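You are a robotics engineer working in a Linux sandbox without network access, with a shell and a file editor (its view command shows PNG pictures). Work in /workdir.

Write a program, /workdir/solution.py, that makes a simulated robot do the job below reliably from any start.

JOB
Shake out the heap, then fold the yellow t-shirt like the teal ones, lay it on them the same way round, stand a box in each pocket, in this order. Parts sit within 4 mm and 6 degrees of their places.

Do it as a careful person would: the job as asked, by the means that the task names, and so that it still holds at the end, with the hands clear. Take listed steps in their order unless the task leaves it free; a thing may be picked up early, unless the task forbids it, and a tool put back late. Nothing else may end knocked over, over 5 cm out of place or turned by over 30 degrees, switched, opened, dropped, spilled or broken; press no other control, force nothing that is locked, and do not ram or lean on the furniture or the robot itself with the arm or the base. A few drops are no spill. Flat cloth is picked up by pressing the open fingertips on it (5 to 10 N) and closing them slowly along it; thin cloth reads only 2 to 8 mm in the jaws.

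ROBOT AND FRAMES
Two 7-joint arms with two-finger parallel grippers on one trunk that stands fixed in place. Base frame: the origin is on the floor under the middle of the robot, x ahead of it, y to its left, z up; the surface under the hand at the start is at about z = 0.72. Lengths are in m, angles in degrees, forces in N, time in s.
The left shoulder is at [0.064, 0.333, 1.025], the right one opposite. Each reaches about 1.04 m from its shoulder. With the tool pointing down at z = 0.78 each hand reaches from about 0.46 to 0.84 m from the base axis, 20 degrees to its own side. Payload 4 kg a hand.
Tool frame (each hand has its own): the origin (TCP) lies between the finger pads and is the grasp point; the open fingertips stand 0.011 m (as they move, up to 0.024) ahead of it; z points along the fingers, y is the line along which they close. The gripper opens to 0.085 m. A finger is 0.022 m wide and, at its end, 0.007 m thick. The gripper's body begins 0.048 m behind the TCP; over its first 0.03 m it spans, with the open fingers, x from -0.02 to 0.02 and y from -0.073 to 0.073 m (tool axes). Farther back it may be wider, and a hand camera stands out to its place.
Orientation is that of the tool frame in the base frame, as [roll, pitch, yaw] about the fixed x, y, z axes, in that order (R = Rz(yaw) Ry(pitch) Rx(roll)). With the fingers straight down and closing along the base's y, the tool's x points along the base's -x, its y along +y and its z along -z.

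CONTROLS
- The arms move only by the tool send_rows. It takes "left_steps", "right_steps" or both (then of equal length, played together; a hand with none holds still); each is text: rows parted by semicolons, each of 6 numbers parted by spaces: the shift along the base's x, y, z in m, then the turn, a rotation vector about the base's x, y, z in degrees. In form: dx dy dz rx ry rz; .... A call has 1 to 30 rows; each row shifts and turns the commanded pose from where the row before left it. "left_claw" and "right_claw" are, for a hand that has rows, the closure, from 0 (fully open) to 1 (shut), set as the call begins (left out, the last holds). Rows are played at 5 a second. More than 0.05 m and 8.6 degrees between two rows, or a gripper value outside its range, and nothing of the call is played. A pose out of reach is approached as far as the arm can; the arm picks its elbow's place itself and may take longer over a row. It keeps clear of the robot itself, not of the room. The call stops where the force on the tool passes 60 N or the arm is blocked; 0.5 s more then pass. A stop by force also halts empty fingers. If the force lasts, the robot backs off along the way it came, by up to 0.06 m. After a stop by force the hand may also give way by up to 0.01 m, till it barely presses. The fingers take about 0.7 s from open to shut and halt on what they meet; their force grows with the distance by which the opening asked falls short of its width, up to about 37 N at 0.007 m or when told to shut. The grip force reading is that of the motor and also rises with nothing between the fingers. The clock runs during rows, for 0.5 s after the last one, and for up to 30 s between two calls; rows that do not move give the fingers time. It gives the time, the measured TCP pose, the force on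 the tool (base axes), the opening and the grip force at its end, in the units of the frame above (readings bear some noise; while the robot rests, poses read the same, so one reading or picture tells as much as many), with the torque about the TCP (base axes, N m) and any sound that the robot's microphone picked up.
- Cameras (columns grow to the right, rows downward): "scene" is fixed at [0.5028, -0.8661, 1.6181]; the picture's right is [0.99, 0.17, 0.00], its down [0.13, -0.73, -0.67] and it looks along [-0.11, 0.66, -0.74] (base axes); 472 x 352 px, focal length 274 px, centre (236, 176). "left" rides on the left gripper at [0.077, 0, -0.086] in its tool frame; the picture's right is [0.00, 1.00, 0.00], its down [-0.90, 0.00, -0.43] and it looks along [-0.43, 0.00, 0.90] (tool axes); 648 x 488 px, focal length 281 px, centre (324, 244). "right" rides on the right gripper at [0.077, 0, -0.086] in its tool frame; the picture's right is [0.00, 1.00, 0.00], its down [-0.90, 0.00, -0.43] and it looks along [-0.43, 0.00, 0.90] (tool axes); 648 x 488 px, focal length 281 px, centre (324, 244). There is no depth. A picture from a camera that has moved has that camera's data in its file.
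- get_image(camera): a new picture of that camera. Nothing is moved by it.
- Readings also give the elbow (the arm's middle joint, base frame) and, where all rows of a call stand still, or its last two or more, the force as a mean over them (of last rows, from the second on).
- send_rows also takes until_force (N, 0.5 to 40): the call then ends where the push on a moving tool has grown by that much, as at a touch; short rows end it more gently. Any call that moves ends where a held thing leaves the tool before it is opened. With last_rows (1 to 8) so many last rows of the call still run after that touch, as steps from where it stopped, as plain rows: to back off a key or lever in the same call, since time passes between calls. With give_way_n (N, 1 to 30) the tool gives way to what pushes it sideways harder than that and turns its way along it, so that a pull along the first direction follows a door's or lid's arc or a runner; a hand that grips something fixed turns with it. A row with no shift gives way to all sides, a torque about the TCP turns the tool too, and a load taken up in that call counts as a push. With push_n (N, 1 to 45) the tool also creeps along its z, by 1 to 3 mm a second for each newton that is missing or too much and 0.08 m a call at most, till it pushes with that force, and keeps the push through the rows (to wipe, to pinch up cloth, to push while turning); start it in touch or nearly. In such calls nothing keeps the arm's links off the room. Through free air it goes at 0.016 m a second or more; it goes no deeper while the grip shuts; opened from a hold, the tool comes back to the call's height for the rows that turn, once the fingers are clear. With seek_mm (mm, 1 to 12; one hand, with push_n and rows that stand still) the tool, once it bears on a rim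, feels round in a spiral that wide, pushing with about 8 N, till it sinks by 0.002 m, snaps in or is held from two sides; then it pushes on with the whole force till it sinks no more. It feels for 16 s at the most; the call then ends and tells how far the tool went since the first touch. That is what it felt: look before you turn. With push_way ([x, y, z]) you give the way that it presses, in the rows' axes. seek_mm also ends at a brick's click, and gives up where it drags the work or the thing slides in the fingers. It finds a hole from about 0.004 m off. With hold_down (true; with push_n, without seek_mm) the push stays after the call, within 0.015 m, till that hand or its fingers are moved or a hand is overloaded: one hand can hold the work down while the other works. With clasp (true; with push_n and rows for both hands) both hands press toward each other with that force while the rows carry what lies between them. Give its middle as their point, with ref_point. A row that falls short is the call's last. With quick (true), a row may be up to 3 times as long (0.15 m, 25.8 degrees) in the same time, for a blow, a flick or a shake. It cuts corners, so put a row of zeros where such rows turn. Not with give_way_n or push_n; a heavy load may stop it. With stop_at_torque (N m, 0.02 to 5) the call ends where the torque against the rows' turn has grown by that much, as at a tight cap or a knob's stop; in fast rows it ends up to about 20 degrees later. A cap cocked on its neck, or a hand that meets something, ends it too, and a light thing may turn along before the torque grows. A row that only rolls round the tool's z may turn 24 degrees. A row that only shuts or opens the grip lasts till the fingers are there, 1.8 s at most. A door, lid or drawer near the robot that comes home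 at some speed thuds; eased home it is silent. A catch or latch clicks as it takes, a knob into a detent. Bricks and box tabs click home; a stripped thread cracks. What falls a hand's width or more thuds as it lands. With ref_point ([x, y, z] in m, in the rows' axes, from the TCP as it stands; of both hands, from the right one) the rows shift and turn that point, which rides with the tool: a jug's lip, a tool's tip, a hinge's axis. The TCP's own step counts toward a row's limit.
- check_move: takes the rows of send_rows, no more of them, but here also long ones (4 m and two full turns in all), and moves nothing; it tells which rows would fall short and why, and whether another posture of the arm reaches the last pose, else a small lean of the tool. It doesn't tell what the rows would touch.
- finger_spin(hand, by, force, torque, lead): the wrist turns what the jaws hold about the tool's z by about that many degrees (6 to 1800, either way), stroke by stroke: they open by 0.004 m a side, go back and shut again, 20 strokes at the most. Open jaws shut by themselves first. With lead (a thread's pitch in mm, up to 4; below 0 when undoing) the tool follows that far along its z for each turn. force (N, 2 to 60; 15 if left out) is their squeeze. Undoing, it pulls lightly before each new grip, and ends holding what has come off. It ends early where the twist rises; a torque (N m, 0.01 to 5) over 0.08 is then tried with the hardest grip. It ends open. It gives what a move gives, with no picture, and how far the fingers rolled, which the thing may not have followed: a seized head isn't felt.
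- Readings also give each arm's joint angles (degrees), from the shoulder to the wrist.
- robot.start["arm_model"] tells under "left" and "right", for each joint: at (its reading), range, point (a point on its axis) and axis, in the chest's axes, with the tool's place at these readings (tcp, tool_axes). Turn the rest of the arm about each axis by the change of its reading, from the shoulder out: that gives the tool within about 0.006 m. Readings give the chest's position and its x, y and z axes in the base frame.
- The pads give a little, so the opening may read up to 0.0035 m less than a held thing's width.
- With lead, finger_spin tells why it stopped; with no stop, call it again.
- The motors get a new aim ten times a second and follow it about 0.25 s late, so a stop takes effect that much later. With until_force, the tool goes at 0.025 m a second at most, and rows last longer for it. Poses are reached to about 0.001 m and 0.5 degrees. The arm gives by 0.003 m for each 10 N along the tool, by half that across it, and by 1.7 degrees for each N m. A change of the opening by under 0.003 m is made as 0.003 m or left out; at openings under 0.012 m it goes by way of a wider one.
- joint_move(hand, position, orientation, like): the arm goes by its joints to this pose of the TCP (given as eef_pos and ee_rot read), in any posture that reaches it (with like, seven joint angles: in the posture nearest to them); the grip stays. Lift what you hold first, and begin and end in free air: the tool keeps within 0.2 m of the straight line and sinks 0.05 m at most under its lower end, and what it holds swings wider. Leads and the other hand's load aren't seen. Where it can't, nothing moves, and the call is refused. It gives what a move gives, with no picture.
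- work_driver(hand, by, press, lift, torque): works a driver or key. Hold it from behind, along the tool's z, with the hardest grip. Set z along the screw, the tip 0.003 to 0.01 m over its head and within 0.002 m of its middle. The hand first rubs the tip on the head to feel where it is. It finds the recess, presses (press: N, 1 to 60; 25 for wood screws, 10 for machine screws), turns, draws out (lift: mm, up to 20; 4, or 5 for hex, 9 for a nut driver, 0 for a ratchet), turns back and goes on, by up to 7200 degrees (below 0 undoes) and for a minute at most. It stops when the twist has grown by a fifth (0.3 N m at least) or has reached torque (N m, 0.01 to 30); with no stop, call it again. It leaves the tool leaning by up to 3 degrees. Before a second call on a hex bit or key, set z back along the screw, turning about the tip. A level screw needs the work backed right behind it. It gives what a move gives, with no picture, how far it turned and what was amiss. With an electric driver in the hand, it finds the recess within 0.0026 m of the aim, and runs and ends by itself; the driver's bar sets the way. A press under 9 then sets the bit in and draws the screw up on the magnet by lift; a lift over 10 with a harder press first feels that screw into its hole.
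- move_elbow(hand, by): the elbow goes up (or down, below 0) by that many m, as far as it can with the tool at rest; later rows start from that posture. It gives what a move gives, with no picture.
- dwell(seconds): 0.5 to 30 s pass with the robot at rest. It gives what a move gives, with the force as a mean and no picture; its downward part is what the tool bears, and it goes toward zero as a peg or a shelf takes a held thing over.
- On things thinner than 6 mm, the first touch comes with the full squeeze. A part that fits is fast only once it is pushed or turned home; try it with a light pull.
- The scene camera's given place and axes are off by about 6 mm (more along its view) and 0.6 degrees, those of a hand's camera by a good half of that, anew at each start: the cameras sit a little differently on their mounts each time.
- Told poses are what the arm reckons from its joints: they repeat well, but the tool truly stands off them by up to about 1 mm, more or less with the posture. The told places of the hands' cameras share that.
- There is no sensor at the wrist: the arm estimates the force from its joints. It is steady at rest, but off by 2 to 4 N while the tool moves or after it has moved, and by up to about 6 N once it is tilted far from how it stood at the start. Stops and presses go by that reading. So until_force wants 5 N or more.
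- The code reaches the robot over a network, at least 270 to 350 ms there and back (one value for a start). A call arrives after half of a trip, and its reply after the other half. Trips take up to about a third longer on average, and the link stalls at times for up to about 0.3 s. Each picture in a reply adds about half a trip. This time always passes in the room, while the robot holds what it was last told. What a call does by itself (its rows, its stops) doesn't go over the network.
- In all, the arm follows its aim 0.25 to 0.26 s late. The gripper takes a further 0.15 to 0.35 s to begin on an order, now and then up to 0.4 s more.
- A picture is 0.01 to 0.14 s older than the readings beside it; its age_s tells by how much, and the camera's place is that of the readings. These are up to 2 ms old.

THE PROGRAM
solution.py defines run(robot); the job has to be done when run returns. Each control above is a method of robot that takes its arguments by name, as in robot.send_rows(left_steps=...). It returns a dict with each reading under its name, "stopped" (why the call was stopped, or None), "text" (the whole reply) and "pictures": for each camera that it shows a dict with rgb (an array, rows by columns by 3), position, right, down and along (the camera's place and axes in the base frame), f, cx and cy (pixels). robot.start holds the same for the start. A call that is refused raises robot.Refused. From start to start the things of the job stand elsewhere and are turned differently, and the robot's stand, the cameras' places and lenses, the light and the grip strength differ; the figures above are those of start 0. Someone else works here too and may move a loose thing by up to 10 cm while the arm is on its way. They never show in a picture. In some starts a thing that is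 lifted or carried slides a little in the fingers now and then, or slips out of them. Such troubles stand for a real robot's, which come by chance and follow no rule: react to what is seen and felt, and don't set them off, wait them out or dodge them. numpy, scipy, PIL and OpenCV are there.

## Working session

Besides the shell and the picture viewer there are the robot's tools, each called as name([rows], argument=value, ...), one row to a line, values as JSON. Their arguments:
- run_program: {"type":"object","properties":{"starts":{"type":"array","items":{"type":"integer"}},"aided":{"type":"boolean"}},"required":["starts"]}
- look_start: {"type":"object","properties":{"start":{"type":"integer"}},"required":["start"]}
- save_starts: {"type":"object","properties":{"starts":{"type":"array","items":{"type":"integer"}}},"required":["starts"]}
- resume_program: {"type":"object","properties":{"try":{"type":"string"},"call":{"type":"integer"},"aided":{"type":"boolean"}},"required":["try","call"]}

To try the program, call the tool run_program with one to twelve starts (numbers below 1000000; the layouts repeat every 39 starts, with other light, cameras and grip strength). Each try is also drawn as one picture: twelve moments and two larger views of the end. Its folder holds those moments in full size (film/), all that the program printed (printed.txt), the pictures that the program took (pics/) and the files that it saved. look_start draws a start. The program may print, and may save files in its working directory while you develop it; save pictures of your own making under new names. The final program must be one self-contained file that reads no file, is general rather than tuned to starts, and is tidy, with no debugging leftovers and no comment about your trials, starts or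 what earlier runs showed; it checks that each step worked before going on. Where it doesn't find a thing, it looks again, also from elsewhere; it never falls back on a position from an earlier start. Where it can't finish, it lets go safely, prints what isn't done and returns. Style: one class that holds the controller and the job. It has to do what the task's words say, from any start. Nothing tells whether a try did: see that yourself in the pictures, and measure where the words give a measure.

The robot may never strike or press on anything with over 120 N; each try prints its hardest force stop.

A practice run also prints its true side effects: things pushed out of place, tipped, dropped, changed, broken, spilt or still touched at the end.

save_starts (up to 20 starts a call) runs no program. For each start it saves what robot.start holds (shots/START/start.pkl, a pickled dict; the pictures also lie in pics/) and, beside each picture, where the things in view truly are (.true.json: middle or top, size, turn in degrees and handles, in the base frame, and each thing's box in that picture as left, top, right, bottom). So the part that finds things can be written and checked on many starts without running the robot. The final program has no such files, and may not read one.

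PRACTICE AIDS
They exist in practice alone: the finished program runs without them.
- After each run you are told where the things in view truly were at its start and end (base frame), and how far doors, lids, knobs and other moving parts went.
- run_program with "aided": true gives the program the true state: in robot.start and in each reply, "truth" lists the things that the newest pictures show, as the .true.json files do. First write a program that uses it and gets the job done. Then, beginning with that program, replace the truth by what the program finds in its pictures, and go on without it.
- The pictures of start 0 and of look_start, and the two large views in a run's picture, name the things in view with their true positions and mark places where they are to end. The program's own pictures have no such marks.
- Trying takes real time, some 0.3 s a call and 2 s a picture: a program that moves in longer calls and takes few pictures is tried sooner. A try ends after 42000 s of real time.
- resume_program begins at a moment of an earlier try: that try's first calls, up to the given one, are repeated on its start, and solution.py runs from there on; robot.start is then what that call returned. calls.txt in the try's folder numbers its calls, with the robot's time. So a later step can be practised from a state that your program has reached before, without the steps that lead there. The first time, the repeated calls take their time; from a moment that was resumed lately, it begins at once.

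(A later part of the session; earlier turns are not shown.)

```bash
cd /workdir/dev/src; cat c_see.py; cat z_dev.py; cat x6.py; cat x4.py; cat ../mk.sh; cat ../ed.py
```

```text
    # ------------------------------------------------------------------ measuring pockets and boxes

    @staticmethod
    def read(image, pixels):
        """A one-channel image's values at any array of pixels."""
        return ndimage.map_coordinates(image, [pixels[..., 1], pixels[..., 0]], order=1, mode="nearest")

    @staticmethod
    def in_view(picture, pixels, rows=CLEAR_ROWS):
        return (pixels.min(-1) > 2) & (pixels[..., 0] < 2 * picture.cx - 3) & (pixels[..., 1] < rows)

    def edge_pixels(self, picture, points, along, inside):
        """Where points on edges appear, and the ways across these edges, away from inside."""
        pixels = self.project(picture, points)
        normals = (self.project(picture, points + 0.001 * along) - pixels)[..., ::-1] * [1, -1]
        normals *= np.sign(((pixels - self.project(picture, inside)) * normals).sum(-1, keepdims=True))
        return pixels, normals / (np.linalg.norm(normals, axis=-1, keepdims=True) + 1e-9)

    def fit_edges(self, pictures, shade, model, spread, reaches):
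        """Changes a model, by about `spread` at most, till its edges lie where a shade of the pictures
        falls off. Returns the change, and the share of the edges that were found in their places."""
        change, share = np.zeros(len(spread)), 0.0
        for reach in reaches:
            steps, found = np.arange(-reach, reach + 0.1, 0.25), []
            for picture in pictures:
                pixels, normals, used = model(change, picture)
                values = self.read(getattr(picture, shade), pixels[:, None] + steps[:, None] * normals[:, None])
                fall = -4 * ndimage.gaussian_filter1d(values, 2, order=1, mode="nearest")
                peak = np.argmax(fall * (1 - 0.5 * (steps / reach) ** 2), axis=1)
                found.append((pixels + steps[peak, None] * normals, normals, used, used & (fall.max(1) > 0.02)))

            def misses(c):
                return np.concatenate([((model(c, picture)[0] - pixels) * normals).sum(1)[clear]
                                       for picture, (pixels, normals, _, clear) in zip(pictures, found)])

            change = least_squares(lambda c: np.r_[misses(c), 0.5 * c / spread], change, x_scale=spread,
                                   loss="cauchy", f_scale=reach / 3, max_nfev=15).x
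            share = (abs(misses(change)) < 1).sum() / max(sum(used.sum() for _, _, used, _ in found), 1)
        return change, share

    def pockets(self, block):
        """The middles of the pockets' floors. A block is x, y, z and yaw."""
        return block[:3] - POCKET_DEPTH * Z + POCKETS @ self.upright(block[3]).T

    @staticmethod
    def upright(yaw):
        return Rotation.from_euler("z", yaw, degrees=True).as_matrix()

    def rim_edges(self, picture, block):
        """The edges of the block's grey top. Beyond each lies a darker wall, or else a paler floor."""
        axes = self.upright(block[3])
        outward = np.repeat([X, -X, Y, -Y], 5, axis=0)
        along = np.cross(Z, outward)
        ring = outward / 2 + along * np.tile(np.linspace(-0.36, 0.36, 5), 4)[:, None]
        points = block[:3] + np.vstack([*(POCKETS[:, None] + ring * POCKET), BLOCK_MIDDLE + ring * BLOCK]) @ axes.T
        beyond = np.vstack([-outward] * len(POCKETS) + [outward]) @ axes.T
        wall = ((picture.position - points) * beyond).sum(1, keepdims=True) / (picture.position[2] - block[2])
        pixels, normals = self.edge_pixels(picture, points, np.cross(Z, beyond), points - 0.01 * beyond * np.sign(wall))
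        hidden = sum(self.read(picture.orange, pixels + step * normals) for step in (-4, 0, 4)) > 0
        return pixels, normals, self.in_view(picture, pixels) & ~hidden & (abs(wall[:, 0] - 0.035) > 0.045)

    def refit_block(self, pictures, block, spread, reaches):
        change, share = self.fit_edges(pictures, "brightness", lambda c, p: self.rim_edges(p, block + c),
                                       np.array([spread, spread, 0.0005, 300 * spread]), reaches)
        return block + change, share

    def find_block(self, picture, near, yaw):
        """The block's rough place: where its pockets are pale, or hold boxes, and all round them is dark."""
        points, colour = self.top_view(picture, self.at(near, POCKET_RIM), 0.25)
        pale = np.minimum(ndimage.uniform_filter(colour[..., 0], 4), 0.9)

        def beside(image, offset):
            return np.roll(image, -np.round(offset[:2] / 0.002).astype(int), (0, 1))

        options = []
        for turned in yaw + np.arange(-15, 16, 3.0):
            axes = self.upright(turned)
            hole = np.min([pale - (beside(pale, d) + beside(pale, -d)) / 2 for d in (axes * (POCKET / 2 + 0.009)).T[:2]], 0)
            score = np.sum([np.minimum(beside(hole, middle), 0.25) for middle in POCKETS @ axes.T], 0)
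            score = ndimage.uniform_filter(score, 5)
            options.append((score.max(), np.r_[points.reshape(-1, 3)[score.argmax()], turned]))
        score, block = max(options, key=lambda option: option[0])
        return block if score > 0.8 else None

    def box_edges(self, picture, centre, axes, rows=CLEAR_ROWS):
        """Points on the edges of a box, or of many, and which of them lie on its outline."""
        sides = np.array([np.roll([0, a, b], k) for k in range(3) for a in (1, -1) for b in (1, -1)]).repeat(5, 0)
        along = 1.0 - abs(sides)
        points = (sides / 2 + along * np.tile(np.linspace(-0.4, 0.4, 5), 12)[:, None]) * (BOX - 2 * BOX_ROUNDING)
        centre, turned = centre[..., None, :], np.swapaxes(axes, -1, -2)
        facing = ((picture.position - centre) @ axes * sides > BOX / 2).sum(-1)
        points = centre + points @ turned
        pixels, normals = self.edge_pixels(picture, points, along @ turned, centre)
        pixels += normals * BOX_ROUNDING * picture.f / ((points - picture.position) @ picture.along)[..., None]
        sunk = (points - self.block[:3]) @ self.upright(self.block[3]) - BLOCK_MIDDLE
        sunk = (abs(sunk) < BLOCK / 2)[..., :2].all(-1) & (sunk[..., 2] < 0.003)
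        return pixels, normals, (facing == 1) & ~sunk & self.in_view(picture, pixels, rows)

    def refit_box(self, pictures, box, spread, reaches=(6, 4, 2, 2), rows=CLEAR_ROWS):
        """The box moved onto its outline in the pictures; spread is in m and degrees, in its own axes."""
        def moved(change):
            return (box.centre + box.axes @ change[:3],
                    box.axes @ Rotation.from_rotvec(change[3:], degrees=True).as_matrix())

        change, share = self.fit_edges(pictures, "unprinted", lambda c, p: self.box_edges(p, *moved(c), rows),
                                       np.array(spread, float), reaches)
        centre, axes = moved(change)
        return SimpleNamespace(centre=centre, axes=axes, share=share)

    def resting(self, yaws, tilts=(90,)):
        """The axes of a box that stands, or is tipped onto its back or its side, at each yaw."""
        rests = Rotation.from_rotvec([0 * X] + [tilt * way for tilt in tilts for way in (X, Y)], degrees=True).as_matrix()
        return np.array([self.upright(yaw) @ rest for rest in rests for yaw in yaws])

    def find_box(self, pictures, foot):
        """The box whose outline fits the pictures best near a point on the surface, or None.
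        On the block it may hang in a pocket at any slant."""
        ticks = np.arange(-0.021, 0.022, 0.003)
        lifts, tilts = ((0, -0.012), (90, 25, -25, 55, -55)) if foot[2] == POCKET_RIM else ((0.002,), (90,))
        places = foot + np.stack(np.meshgrid(ticks, ticks, lifts), -1).reshape(-1, 3)
        masks = [ndimage.gaussian_filter(picture.orange, 1) for picture in pictures]
        guesses = []
        for axes in self.resting(range(0, 180, 12), tilts):
            centres, score = places + abs(axes[2]) @ BOX / 2 * Z, 0
            for picture, mask in zip(pictures, masks):
                pixels, normals, used = self.box_edges(picture, centres, axes)
                step = 2 * self.read(mask, pixels - 3 * normals) - self.read(mask, pixels + 3 * normals)
                score = score + (step * used).sum(1) / np.maximum(used.sum(1), 20)
            guesses.append((score.max(), SimpleNamespace(centre=centres[score.argmax()], axes=axes)))
        guesses.sort(key=lambda guess: -guess[0])
        box = max((self.refit_box(pictures, guess, [0.005] * 3 + [6] * 3) for _, guess in guesses[:5]),
                  key=lambda box: box.share)
        if self.top_sign(pictures, box) < (0 if box.axes[2, 2] < 0.7 else -0.5):
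            box.axes = box.axes * [1, -1, -1]
        return box if box.share > 0.5 else None

    def top_sign(self, pictures, box):
        """Above zero where the print is the right way up: the stack of wafers on a broad face
        narrows upward, and the barcode on a narrow face is at the bottom."""
        marks = {0: [(0, u, v) for u in (-0.005, 0, 0.005) for v in (-0.022, -0.019)],
                 1: [(u, 0, v) for u, v in ((-0.01, -0.007), (-0.01, -0.004), (0.01, -0.007), (0.01, -0.004),
                                            (-0.003, 0.012), (0.003, 0.012))]}
        signs = []
        for picture in pictures:
            view = self.unit(picture.position - box.centre) @ box.axes
            k = int(abs(view[1]) > abs(view[0]))
            face = np.array(marks[k]) + np.sign(view[k]) * BOX[k] / 2 * np.eye(3)[k]
            pale, plain = (self.read(picture.redness, self.project(picture, box.centre + face * flip @ box.axes.T)).mean()
                           for flip in ([1, 1, 1], [1, 1, -1]))
            signs.append((plain - pale) / (plain + pale + 0.1) * (abs(view[k]) > 0.3))
        return np.mean(signs)

    def orange(self, pictures, points):
        """Which points are orange in every picture that shows them, glare aside, and in half of them at least."""
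        shown, red, other = np.zeros((3,) + points.shape[:-1])
        for picture in pictures:
            pixels = self.project(picture, points)
            inside, orange = self.in_view(picture, pixels), self.read(picture.orange, pixels) > 0.5
            shown += inside
            red += inside & orange
            other += inside & ~orange & (self.read(picture.glare, pixels) < 0.5)
        return (shown > 1) & (2 * red >= shown) & (other == 0)

import time
_LOG=open('log.txt','w')
def print(*a):
    _LOG.write(' '.join(str(x) for x in a)+'\n'); _LOG.flush()
KEYS={(-0.047, 0.536): 0, (0.01, 0.445): 1, (0.2, 0.506): 2, (0.042, 0.401): 3, (0.012, 0.524): 4, (0.072, 0.533): 5, (-0.071, 0.522): 6, (-0.01, 0.455): 7, (0.005, 0.472): 8, (0.039, 0.489): 9, (0.009, 0.47): 10, (0.063, 0.451): 11, (0.074, 0.523): 12, (0.065, 0.47): 13, (-0.041, 0.434): 14, (0.039, 0.44): 15, (-0.017, 0.471): 16, (0.019, 0.491): 17, (-0.008, 0.472): 18, (0.05, 0.449): 19, (0.041, 0.488): 20, (-0.079, 0.208): 21, (-0.003, 0.499): 22, (0.087, 0.497): 23, (0.002, 0.47): 24, (0.026, 0.421): 25, (-0.032, 0.334): 26, (0.015, 0.464): 27, (0.08, 0.499): 28, (0.066, 0.458): 29, (-0.003, 0.545): 30, (-0.051, 0.468): 31, (0.115, 0.452): 32, (0.021, 0.519): 33, (0.071, 0.527): 34, (0.058, 0.494): 35, (0.021, 0.497): 36, (-0.029, 0.523): 37, (0.0, 0.448): 38}
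class Spy:
    def __init__(s,r): s.r=r; s.start=r.start; s.Refused=r.Refused; s.n=0; s.cloth=True; s.truth=r.start.get('truth')
    def __getattr__(s,k):
        def f(**a):
            s.n+=1; o=getattr(s.r,k)(**a)
            if k=='get_image':
                s.truth=o.get('truth'); T=[t for t in s.truth or [] if t['name'].startswith('yellow')]
                T and s.cloth and print('  #%d pic'%s.n,a['camera'],'open',T[0]['lies_open'],'top',T[0]['top_z'],'mid',T[0]['centre'],'size',np.linalg.norm(np.diff(np.array(T[0]['corners'])[:3,:2],axis=0),axis=1).round(3),'neck',T[0]['neck'],*([T[0]['corners']] if T[0]['top_z']>.78 and T[0]['lies_open']>.22 else []))
            else:
                odd=[q[:60] for q in o if 'out of reach' in q or 'short' in q]
                if odd or o['stopped'] and 'as was asked' not in o['stopped']: print('  #%d !!'%s.n,odd,(o['stopped'] or '')[:90],*[np.round(o[h+'_joint angles']).astype(int).tolist() for h in HANDS])
            return o
        return f
class Dev(Job):
    def fill_pockets(s): s.robot.cloth=False; Job.fill_pockets(s); s.robot.cloth=True
    def note(s,tag):
        o=s.now; print('#%d t=%.0f'%(s.robot.n,o['time']),tag,*['| %s %s F%s gap %.4f j%s'%(h[0],np.round(s.pose(h)*[1e3,1e3,1e3,1,1,1]).astype(int).tolist(),np.round(o[h+'_wrist_force']).astype(int).tolist(),o[h+'_finger_gap'],np.round(o[h+'_joint angles'][2::2]+o[h+'_joint angles'][5:6]).astype(int).tolist()) for h in HANDS if o[h+'_finger_gap']<0.075])
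    def held(s,prior,box,grasp):
        import pickle
        T=[t for t in s.robot.truth or [] if t['name']=='wafer cube box']; q=min(T,key=lambda q:np.linalg.norm(q['centre']-box.centre)) if T else None
        s.dump=getattr(s,'dump',[])+[dict(n=s.robot.n,prior=prior,box=box,grasp=SimpleNamespace(**vars(grasp)),pose=s.pose('right'),true=q,mount=s.mount['right'],block=s.block)]; pickle.dump(s.dump,open('held.pkl','wb'))
        R=s.frame(s.pose('right')[3:])
        s.note(f"held {((box.centre-prior.centre)@R*1e3).round(1)} {Rotation.from_matrix(R.T@box.axes@prior.axes.T@R).as_rotvec(degrees=True).round(0)} {box.share:.2f} "+(f"err {((box.centre-q['centre'])@R*1e3).round(1)} tilt {np.degrees(np.arccos(box.axes[2,2])):.0f}/{q['tilt']}" if q else ''))
    def report(s,box,cost,grasp,goal):
        T=[t for t in s.robot.truth or [] if t['name']=='wafer cube box']; e=''
        if T: q=min(T,key=lambda q:np.linalg.norm(q['centre']-box.centre)); e='err %s yaw %d truetilt %d'%(((box.centre-q['centre'])*1e3).round(1),s.wrap(s.azimuth(box.axes[:,0])-q['yaw'],180),q['tilt'])
        print('box',box.centre.round(3),'tilt %d share %.2f'%(np.degrees(np.arccos(box.axes[2,2])),box.share),e,'cost %.0f'%cost,*([] if goal is None else [goal.pocket,round(grasp.width,3),*[np.round(s.as_pose(*s.tool_for(b,grasp))*[1e3,1e3,1e3,1,1,1]).astype(int).tolist() for b in (box,goal)]]))
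def which(o): return min(KEYS.items(),key=lambda kv:abs(kv[0][0]-o['left_eef_pos'][1])+abs(kv[0][1]-o['right_eef_pos'][0]))[1]
def resumed(robot,tx,ty,**v):
    j=Dev(Spy(robot)); j.v=v; j.collar=X; j.pile=np.array([tx+0.052,ty+0.003,PILE_TOP]); front=j.pile[0]-0.255
    j.near=float(np.clip(0.31,front+0.005,front+0.04)); j.area=np.array([j.near+.22,np.clip(0.2,j.pile[1]+0.41,j.pile[1]+0.45),TABLE]); return j
def shape(J,poly,o,up):
    ac=np.cross(Z,up); P=np.array([o+u*ac+v*up for u,v in poly]); out=J.resampled(np.vstack([np.linspace(a,b,60) for a,b in zip(P,np.roll(P,-1,0))]),0.002)
    return SimpleNamespace(outline=out,points=out,centre=out.mean(0),area=abs(cv2.contourArea(np.float32(poly)))),SimpleNamespace(origin=o,up=up,across=ac,ends=[o+0.16*ac,o-0.16*ac])
def run(robot):
    J=Dev(Spy(robot)); J.robot.cloth=False; print('real',time.time())
    J.v=dict(half=(.035,.014,.002,.022,.03,.008,.125),lay=(.04,.012,.018,.02,.008,20,.006,.025))
    J.survey(); J.calibrate(); J.stand({'right':J.parked('right')}); J.table_views(); J.see_shirt(); J.note('views')
    J.holds=lambda h:J.gap(h)<.02; J.print_share=lambda *a:1; J.profile=lambda *a:0; J.stretch=lambda:0; J.find_pile=lambda *a:0
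    T=[(-.158,0),(.158,0),(.158,.26),(.18,.26),(.2,.33),(.131,.386),(.051,.426),(0,.415),(-.051,.426),(-.131,.386),(-.2,.33),(-.18,.26),(-.158,.26)]
    o=np.array([J.near+.02,J.area[1],.72]); S=lambda poly,o=o:shape(J,poly,o,X)
    flat,f=S(T); one,_=S([(min(u,.101),v) for u,v in T]); two,_=S([(np.clip(u,-.09,.101),v) for u,v in T])
    box=[(-.095,0),(.095,0),(.095,.222),(-.095,.222)]
    look=lambda:J.stand({'left':J.view_pose('left',J.area,.58),'right':J.parked('right')})
    Q=[]; J.see_shirt=lambda:(look(),Q.pop(0))[1]
    tip=lambda p,a:SimpleNamespace(place=np.array(p),inward=J.way(a))
    def step(tag,fn,*q):
        Q[:]=q; print('--',tag)
        try: fn()
        except J.Failed as e: print('FAILED',tag,e); J.let_go()
        look()
    look()
    step('hem',lambda:J.lay_by_hem(f))
    step('side1',lambda:J.fold_side(flat,f,1),one); step('side-1',lambda:J.fold_side(one,f,-1),two)
    step('half',lambda:J.fold_half(two,f),S(box)[0])
    step('spin',lambda:J.turn_round(J.rectangle(S(box)[0],-X)))
    step('lay',lambda:J.lay_on_pile(.2),S(box,np.array([J.near+.02,np.clip(0,J.pile[1]+.33,J.area[1]),.72]))[0])
    J.stand({'left':J.parked('left')})
    step('drag pile',lambda:J.hang_and_drag(tip(J.pile+[-.11,.09,0],-45)))
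    step('drag sleeve',lambda:J.hang_and_drag(tip(o+[.33,-.2,0],100)))
    step('drag near',lambda:J.hang_and_drag(tip(o+[0,-.1,0],20)))
    step('diag',lambda:J.lay_by_ends(S([(-.12,-.0),(.25,.2),(-.25,.25)])[0],-X))
    o2=o+.035*X; T[4]=(.24,.32); T[-3]=(-.24,.32); flat,f=S(T,o2); one=S([(min(u,.101),v) for u,v in T],o2)[0]; two=S([(np.clip(u,-.09,.101),v) for u,v in T],o2)[0]
    step('far side1',lambda:J.fold_side(flat,f,1),one); step('far side-1',lambda:J.fold_side(one,f,-1),two)
    step('far half',lambda:J.fold_half(two,f),S(box,o2)[0])
    J.note('end'); print('real',time.time())
def run(robot):
    j=Dev(Spy(robot))
    j.v=dict(turns=11,rounds=2,half=(.035,.014,.018,.022,.03,.008,.125),lay=(.04,.005,.018,.02,.008,35,.013))
    j.work(); j.note('end')
#!/bin/bash
cd /workdir/dev/src; cat "$@" > /workdir/solution.py; python3 -m py_compile /workdir/solution.py
def sub(p,a,b):
    s=open(p).read(); assert s.count(a)==1,(p,a,s.count(a)); open(p,'w').write(s.replace(a,b))
def between(p,a,b,new):
    s=open(p).read(); i=s.index(a); j=s.index(b,i) if b else len(s); open(p,'w').write(s[:i]+new+s[j:])
A,B,C,D,ZD=('/workdir/dev/src/'+n for n in ('a_core.py','b_cloth.py','c_see.py','d_boxes.py','z_dev.py'))
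```

```bash
cd /workdir/dev/src; cat d_boxes.py
```

```text
    # ------------------------------------------------------------------ looking at pockets and boxes

    def calibrate(self):
        """Finds the block, and from differently turned pictures of it, how the camera sits on the hand."""
        yaw = self.azimuth(self.collar) - 90
        near = self.at(self.pile - 0.19 * self.collar, POCKET_RIM)
        for height in (0.32, 0.38, 0.44):
            pictures = [self.look(near, height * Z)]
            block = self.find_block(pictures[0], near, yaw)
            if block is None:
                continue
            near = block[:3] + self.upright(block[3]) @ BLOCK_MIDDLE
            pictures += [self.look(near, np.array([x, y, 0.21]), turn)
                         for x, y, turn in ((0.02, 0.12, 255), (0.08, 0, 180), (0.02, -0.1, 105))]
            change, share = self.fit_edges(
                pictures, "brightness", lambda c, p: self.rim_edges(self.remounted(p, c[4:]), block + c[:4]),
                np.r_[0.005, 0.005, 0.001, 1, MOUNT_SPREAD], (14, 10, 6, 4, 2, 2))
            self.note(f"calib {(block + change[:4]).round(4)} {change[4:].round(4)} {share:.2f}")
            if share > 0.6:
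                self.block = self.first_block = block + change[:4]
                self.mount["right"] = change[4:]
                return
        raise self.Failed("the pockets are not to be seen")

    def see_pockets(self):
        """Checks the block's place. Returns the pictures, and which pockets hold a box as they should."""
        for _ in range(3):
            pictures = [self.look(self.pockets(self.block).mean(0), np.array([0.02, y, 0.27])) for y in (0.07, -0.07)]
            block, share = self.refit_block(pictures, self.block, 0.002, (5, 3, 2))
            self.note(f"pockets {(block - self.block).round(4)} {share:.2f}")
            if share > 0.5:
                self.block, self.collar = block, self.way(block[3] + 90)
                self.pile = self.at(block[:3] + 0.22 * self.collar, PILE_TOP)
                return pictures, np.array([self.sits(pictures, k) for k in range(len(POCKETS))])
            block = self.find_block(self.look(self.block[:3], 0.4 * Z), self.block, self.block[3])
            if block is not None:
                self.block = self.refit_block(pictures, block, 0.005, (8, 5, 3))[0]
        raise self.Failed("the pockets are not to be seen")

    def seat(self, block, pocket, turn=0):
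        """The pose of a box that stands in a pocket."""
        return SimpleNamespace(centre=self.pockets(block)[pocket] + BOX[2] / 2 * Z, axes=self.upright(block[3] + turn),
                               pocket=pocket, turn=turn, cost=3 * pocket)

    def sits(self, pictures, pocket):
        """Whether a box stands upright on the pocket's floor."""
        seat = self.seat(self.block, pocket)
        if not self.orange(pictures, seat.centre + np.outer([0, 0.01, 0.02], Z)).any():
            return False
        box = self.refit_box(pictures, seat, [0.002] * 3 + [0.5] * 3)
        off, turn = self.mismatch(box, seat)
        self.note(f"sits {pocket} [{off * 1e3:.1f}] {turn:.1f} {box.share:.2f}")
        return box.share > 0.75 and off < 0.007 and turn < 8

    @staticmethod
    def mismatch(box, other):
        """How far the tops of two boxes are apart, and by how much one is turned against the other."""
        apart = box.centre - other.centre + (box.axes - other.axes)[:, 2] * BOX[2] / 2
        return np.linalg.norm(apart), np.degrees(Rotation.from_matrix(other.axes.T @ box.axes).magnitude())

    def ground(self, seated):
        """Points 2 mm apart on the table, the tray, the pile and the boxes that are in their pockets."""
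        points = self.pile - [0.35, 0.55, 0] + 0.002 * np.stack([*np.mgrid[:360, :520], np.zeros((360, 520))], -1)
        axes, heights = self.upright(self.block[3]), np.full(points.shape[:2], TABLE)
        things = [(self.at(self.block, 0) + 0.163 * axes[:, 1], (0.25, 0.39), POCKET_RIM), (self.pile, (0.21, 0.25), PILE_TOP + 0.04)]
        things += [(floor, BOX[:2], SEATED_TOP) for floor in self.pockets(self.block)[seated]]
        for middle, size, top in things:
            heights[(abs((points - middle) @ axes[:, :2]) < np.array(size) / 2).all(-1)] = top
        points[..., 2] = heights
        return points

    def loose(self, pictures, ground):
        """Where on the ground loose boxes are, and a point under each."""
        raised = ndimage.maximum_filter(ground[..., 2] == SEATED_TOP, 11)
        covered = self.orange(pictures, ground + 0.02 * Z) & ~raised
        depth, feet = ndimage.gaussian_filter(0.002 * ndimage.distance_transform_edt(covered), 2), []
        while depth.max() > 0.008:
            feet.append(ground.reshape(-1, 3)[depth.argmax()])
            depth[np.linalg.norm((ground - feet[-1])[..., :2], axis=-1) < 0.036] = 0
        return covered, feet

    def survey_boxes(self, pictures, ground):
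        """Looks for loose boxes to the tray's right, and failing that on it and to its left."""
        for y in (-0.24, 0, 0.26):
            pictures = pictures + [self.look(self.at(self.pile + [x, y, 0], TABLE), np.array([0, side, 0.46]))
                                   for x, side in ((-0.14, -0.07), (0.06, -0.07), (0.06, 0.1), (-0.14, 0.1))]
            covered, feet = self.loose(pictures, ground)
            if feet:
                return covered, sorted(feet, key=lambda foot: (-foot[2], foot[0]))
        raise self.Failed("no box is to be seen for the empty pockets")

    def see_box(self, foot, ground):
        """The box near a point, or None, and the ground that its neighbours cover."""
        pictures = [self.look(foot + 0.03 * Z, np.array([x, y, 0.24])) for x, y in ((-0.06, 0.08), (0.04, 0.02), (-0.03, -0.09))]
        covered, feet = self.loose(pictures, ground)
        feet = [f for f in feet if np.linalg.norm((f - foot)[:2]) < 0.035]
        return (self.find_box(pictures, feet[0]) if feet else None), covered

    # ------------------------------------------------------------------ handling boxes

    def tool_for(self, box, grasp):
        """The TCP and the tool's axes that go with a box's pose, for a grasp in the box's frame."""
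        return box.centre + (box.axes @ grasp.tcp[..., None])[..., 0], box.axes @ grasp.axes

    def grasps(self):
        """All grasps near an end of a box, across its width or its depth."""
        angles = np.array([(yaw, 0, lean) for yaw in (0, 90, 180, 270) for lean in range(-174, 181, 6)], float)
        axes = self.frame(angles)
        end = np.where(abs(angles[:, 2:]) > 90, -Z, Z)
        return SimpleNamespace(tcp=end * (BOX[2] / 2 - 0.017) - 0.012 * axes[..., 2], axes=axes,
                               width=abs(axes[..., 1]) @ BOX, lean=np.minimum(abs(angles[:, 2]), 180 - abs(angles[:, 2])))

    def hand_points(self, openings):
        """Points on the fingers, the camera and the wrist, in the tool's axes, for each opening."""
        finger = np.array([(x, s * y, z) for x in (-0.011, 0, 0.011) for s in (1, -1)
                           for y, z in ((0.002, 0.02), (0.007, 0.02), (0.008, 0), (0.012, -0.017), (0.026, -0.03))])
        body = [(x, y, -0.048) for x in (-0.02, 0.02) for y in np.linspace(-0.073, 0.073, 7)]
        body += [(0.04 - 0.05 * z) * self.way(a) + z * Z for a in range(0, 360, 45) for z in np.arange(-0.36, -0.07, 0.04)]
        body += [CAMERA + [x, y, z] for x in (-0.02, 0.02) for y in (-0.03, 0, 0.03) for z in (-0.02, 0.02)]
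        return np.hstack([finger + np.sign(finger * Y) * openings[:, None, None] / 2, np.tile(body, (len(openings), 1, 1))])

    def hindrance(self, box, grasps, play, heights):
        """For each grasp of a box, a cost that is zero where the arm reaches it and the hand, its jaws
        open by that much play, touches nothing."""
        tcp, axes = self.tool_for(box, grasps)
        points = tcp[:, None] + self.hand_points(grasps.width + play) @ axes.transpose(0, 2, 1)
        depth = np.maximum(heights(points) + 0.001 - points[..., 2], 0).max(1)
        aloft = np.c_[tcp[:, :2], np.full(len(tcp), CLEAR_HEIGHT)]
        return 1000 * depth + self.strain("right", tcp, axes) + self.strain("right", aloft, axes)

    def goals(self, seated, heights):
        """Where a box may be put: into a pocket, or else on clear table, standing or lying, to be taken anew."""
        goals = [self.seat(self.block, k, turn) for k, floor in enumerate(self.pockets(self.block)) for turn in (0, 180)
                 if not seated[k] and heights(floor) <= POCKET_RIM]
        around = np.array([r * self.way(a) for r in (0.02, 0.05, 0.07) for a in range(0, 360, 20)])
        spots = [self.at(self.pile + [x, y, 0], TABLE) for y in (-0.33, -0.39) for x in np.arange(-0.16, 0.11, 0.05)]
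        spots = [spot for spot in spots if heights(spot + around).max() == TABLE]
        for spot in sorted(spots, key=lambda spot: abs(np.linalg.norm((spot - SHOULDER["right"])[:2]) - 0.47))[:3]:
            goals += [SimpleNamespace(centre=spot + abs(axes[2]) @ BOX / 2 * Z, axes=axes, pocket=None,
                                      cost=100 + 100 * (axes[2, 2] < 0.5))
                      for axes in self.resting(range(0, 360, 30))]
        return goals

    @staticmethod
    def height_map(box, covered, ground):
        """A function that gives the height of whatever lies under some points, this box aside."""
        own = (abs((ground + 0.02 * Z - box.centre) @ box.axes) < BOX / 2 + 0.006).all(-1)
        others = ndimage.binary_opening(covered & ~own, iterations=3)
        tops = ndimage.maximum_filter(ground[..., 2] + 0.072 * others, 3)

        def heights(points):
            cells = np.clip(np.round((points - ground[0, 0])[..., :2] / 0.002).astype(int), 0, np.array(tops.shape) - 1)
            return tops[cells[..., 0], cells[..., 1]]

        return heights

    def plan_box(self, box, heights, seated):
        """The best (cost, grasp, goal) for a box."""
        grasps, options = self.grasps(), []
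        taking = (30 * self.hindrance(box, grasps, 0.008, heights) + 0.4 * grasps.lean
                  + self.chance.uniform(0, 2, len(grasps.lean))
                  + np.minimum(5 * self.hindrance(box, grasps, 0.02, heights), 30))
        goals = self.goals(seated, heights)
        putting = [30 * self.hindrance(goal, grasps, 0.008, heights) for goal in goals]
        for goal, there in zip(goals, putting):
            better = [costs for other, costs in zip(goals, putting) if other.cost < goal.cost - 50]
            costs = taking + there + goal.cost + ((there + np.min(better, axis=0)).min() if better else 0)
            for k in np.argsort(costs)[:3]:
                grasp = SimpleNamespace(tcp=grasps.tcp[k], axes=grasps.axes[k], width=grasps.width[k])
                ends = [self.unwound("right", self.aloft(self.as_pose(*self.tool_for(b, grasp)))) for b in (box, goal)]
                path = np.linspace(*ends, 7)
                cost = (costs[k] + 3 * self.strain("right", path[:, :3], self.frame(path[:, 3:])).max()
                        + 0.04 * sum(abs(end[3] - 180) for end in ends))
                options.append((cost, grasp, goal))
        return min(options, key=lambda option: option[0], default=(np.inf, None, None))

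    @staticmethod
    def aloft(pose):
        return np.r_[pose[:2], CLEAR_HEIGHT, pose[3:]]

    def see_held(self, picture, grasp):
        """Corrects the grasp by how the box shows between the fingers, and returns the box."""
        pose = self.pose("right")
        axes = self.frame(pose[3:]) @ grasp.axes.T
        closing = abs(grasp.axes[:, 1])
        spread = np.r_[0.005 - 0.004 * closing, 1 + 6 * closing]
        prior = SimpleNamespace(centre=pose[:3] - axes @ grasp.tcp, axes=axes)
        box = self.refit_box([picture], prior, spread, (36, 18, 8, 4, 3), rows=410)
        self.held(prior, box, grasp)
        if box.share < 0.4:
            raise self.Failed("the box is not held as it should be")
        grasp.tcp, grasp.axes = (pose[:3] - box.centre) @ box.axes, box.axes.T @ self.frame(pose[3:])
        return box

    def feel_down(self, pose, force=7):
        """Goes down to a pose, or till something is touched. Returns by how much it stays above it."""
        for _ in range(2):
            self.move({"right": [pose]}, step=0.005, until_force=force)
            if self.pose("right")[2] - pose[2] < 0.004 or self.now["right_wrist_force"][2] > force - 3:
                break
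        return self.pose("right")[2] - pose[2]

    def take_box(self, box, grasp):
        """Looks at the box once more from just above it, grips it lightly and lifts it."""
        up = box.axes[:, np.argmax(abs(box.axes[2]))]
        back = np.r_[0.05 * up * np.sign(up[2]), 0, 0, 0]
        pose = self.as_pose(*self.tool_for(box, grasp))
        self.stand({"right": self.aloft(pose + back)})
        self.go({"right": [pose + back]}, {"right": grasp.width + 0.016}, rest=1)
        seen = self.refit_box([self.picture("right")], box, [0.002] * 3 + [1] * 3, (14, 8, 4, 3), rows=410)
        self.note(f"hover {((seen.centre - box.centre) * 1e3).round(1)} {seen.share:.2f}")
        if seen.share < 0.45 or np.linalg.norm(seen.centre - box.centre) > 0.007:
            raise self.Failed("the box is no longer where it was")
        pose[:2] += (seen.centre - box.centre)[:2]
        self.go({"right": [pose + back / 1.6]})
        if self.feel_down(pose) > 0.005:
            raise self.Failed("something is in the fingers' way")
        self.jaws({"right": grasp.width - SQUEEZE})
        self.jaws({"right": grasp.width - SQUEEZE}, rows=2)
        self.gripping = True
        self.go({"right": [pose + back / 2]}, step=0.015, rest=1)
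        self.see_held(self.picture("right"), grasp)

    def route(self, goal, grasp, heights):
        """Poses that carry the held box to above its goal: clear of all things but no higher,
        and in a curve away from the table's edge."""
        ends = self.pose("right"), self.raised(self.as_pose(*self.tool_for(goal, grasp)), HOVER)
        poses = np.linspace(*(self.unwound("right", end) for end in ends), 13)
        poses[:, 0] += np.sin(np.linspace(0, np.pi, 13)) * max(self.pile[0] - 0.17 - poses[6, 0], 0)
        box = ((np.mgrid[:3, :3, :3].reshape(3, -1).T - 1) * BOX / 2 - grasp.tcp) @ grasp.axes
        held = np.vstack([box, self.hand_points(np.array([grasp.width]))[0]])
        points = poses[:, None, :3] + held @ self.frame(poses[:, 3:]).transpose(0, 2, 1)
        under = np.max([heights(points + 0.012 * self.way(a)) for a in range(0, 360, 60)], axis=0)
        poses[:, 2] = ndimage.maximum_filter1d(poses[:, 2] + (under + 0.016 - points[..., 2]).max(1), 3)
        return poses

    def corner_first(self, seat, grasp):
        """Poses that dip one corner of the tilted box into the pocket, slide it into the pocket's corner,
        and there set the box upright. The tray is light, so the corner is chosen to nudge it back, if at all."""
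        options = []
        for corner in np.array([(1, 1, 0), (1, -1, 0), (-1, 1, 0), (-1, -1, 0)]):
            nook = seat.centre + seat.axes @ (corner * POCKET / 2) + (POCKET_DEPTH - BOX[2] / 2) * Z
            poses = []
            for inset, height, tilted in ((5, 6, 1), (5, -5, 1), (5, -5.5, 1), (1.4, -6, 1), (1.4, -6, 1),
                                          (0.9, -6, 0.6), (0.5, -6, 0.3), (0.5, -6, 0), (1, -10, 0)):
                axes = seat.axes @ Rotation.from_rotvec(tilted * np.cross(Z, corner) * [11, 8, 0], degrees=True).as_matrix()
                centre = nook + (height * Z - inset * seat.axes @ corner) / 1000 - axes @ ((corner - Z) * BOX / 2)
                poses.append(self.as_pose(*self.tool_for(SimpleNamespace(centre=centre, axes=axes), grasp)))
            strain = self.strain("right", poses[1][:3], self.frame(poses[1][3:]))
            drift = (self.block - self.first_block)[:3] @ seat.axes @ corner
            options.append((strain + 1000 * drift - 0.5 * corner @ grasp.axes[:, 0], poses))
        return min(options, key=lambda option: option[0])[1]

    def put_box(self, goal, grasp):
        """Lines the held box up with its goal by sight, lowers it, sees that it is there, and lets go."""
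        def over(height):
            return self.raised(self.as_pose(*self.tool_for(goal, grasp)), height)

        for _ in range(5):
            aim = over(HOVER)
            self.go({"right": [self.at_least(self.pose("right"), aim[2]), aim]}, step=0.02, rest=1)
            picture = self.picture("right")
            self.see_held(picture, grasp)
            if goal.pocket is None:
                if self.feel_down(over(-0.002)) < 0.009:
                    return self.free_box(grasp)
                continue
            block, share = self.refit_block([picture], self.block, 0.001, (8, 4, 3))
            self.note(f"rim {((block - self.block) * 1e3).round(1)} {share:.2f}")
            if share < 0.3:
                raise self.Failed("the pockets are no longer where they were")
            goal = self.seat(block, goal.pocket, goal.turn)
            if np.linalg.norm(self.wrap(over(HOVER) - aim) / [1, 1, 1, 1000, 1000, 1000]) > 0.008:
                continue
            self.go({"right": self.corner_first(goal, grasp)}, step=0.004)
            above = self.feel_down(over(0), force=12)
            box = self.refit_box([self.picture("right")], goal, [0.004] * 3 + [1] * 3, (18, 8, 4, 3), rows=410)
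            off, turn = self.mismatch(box, goal)
            self.held(goal, box, grasp)
            self.note(f"above {above:.4f} off {off:.4f} turn {turn:.0f} {box.share:.2f}")
            if above < 0.008 and off < 0.009 and turn < 12 and box.share > 0.3:
                return self.free_box(grasp)
        raise self.Failed("the box would not go down into its place")

    @staticmethod
    def at_least(pose, z):
        return np.r_[pose[:2], max(pose[2], z), pose[3:]]

    def free_box(self, grasp):
        self.jaws({"right": grasp.width + 0.01})
        self.gripping = False
        self.go({"right": [self.aloft(self.pose("right"))]}, step=0.025)

    def move_box(self, grasp, goal, box, heights):
        """Takes a box to its goal. If that fails with the box in hand, puts it back where it was."""
        try:
            self.take_box(box, grasp)
            self.go({"right": self.route(goal, grasp, heights)}, step=0.035)
            self.put_box(goal, grasp)
        except self.Failed as trouble:
            print(trouble)
            self.move({"right": [self.aloft(self.pose("right"))]}, step=0.025)
            if self.gripping and self.now["right_grip_force"] > 2:
                pose = self.as_pose(*self.tool_for(box, grasp))
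                self.move({"right": [self.aloft(pose), self.raised(pose, 0.04)]}, step=0.03)
                self.feel_down(pose)
                self.free_box(grasp)
            self.gripping = False

    def is_seated(self, box):
        return any(off < 0.007 and turn < 8 for off, turn in (self.mismatch(box, self.seat(self.block, k, turn))
                                                               for k in range(len(POCKETS)) for turn in (0, 180)))

    def fill_pockets(self):
        """Stands one box after another in the pockets, looking anew each time."""
        self.calibrate()
        for _ in range(20):
            pictures, seated = self.see_pockets()
            if seated.all():
                return
            ground = self.ground(seated)
            covered, feet = self.survey_boxes(pictures, ground)
            options = [(np.inf,)]
            for foot in feet:
                box, near = self.see_box(foot, ground)
                if box and not self.is_seated(box):
                    heights = self.height_map(box, covered | near, ground)
                    options.append((*self.plan_box(box, heights, seated), box, heights))
                    self.report(box, *options[-1][:3])
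                    if options[-1][0] < 100:
                        break
            cost, *plan = min(options, key=lambda option: option[0])
            if cost < 600:
                self.move_box(*plan)
        raise self.Failed("not every pocket holds a box")

    # ------------------------------------------------------------------ the job

    def work(self):
        """Does the steps in their order, and makes sure that the shirt still lies as it should at the end."""
        left_to_do = "the shirt and the boxes"
        try:
            self.survey()
            for _ in range(2):
                self.fold_and_lay()
                left_to_do = "the boxes"
                self.fill_pockets()
                if self.lies_on_pile(0.028):
                    print("done")
                    return
                left_to_do = "the shirt"
            raise self.Failed("it did not stay on the pile")
        except (self.Failed, self.robot.Refused) as trouble:
            print(f"not done: {left_to_do} ({trouble})")
            if self.pile is not None:
                self.let_go()
                self.stand({h: self.parked(h) for h in HANDS})
```

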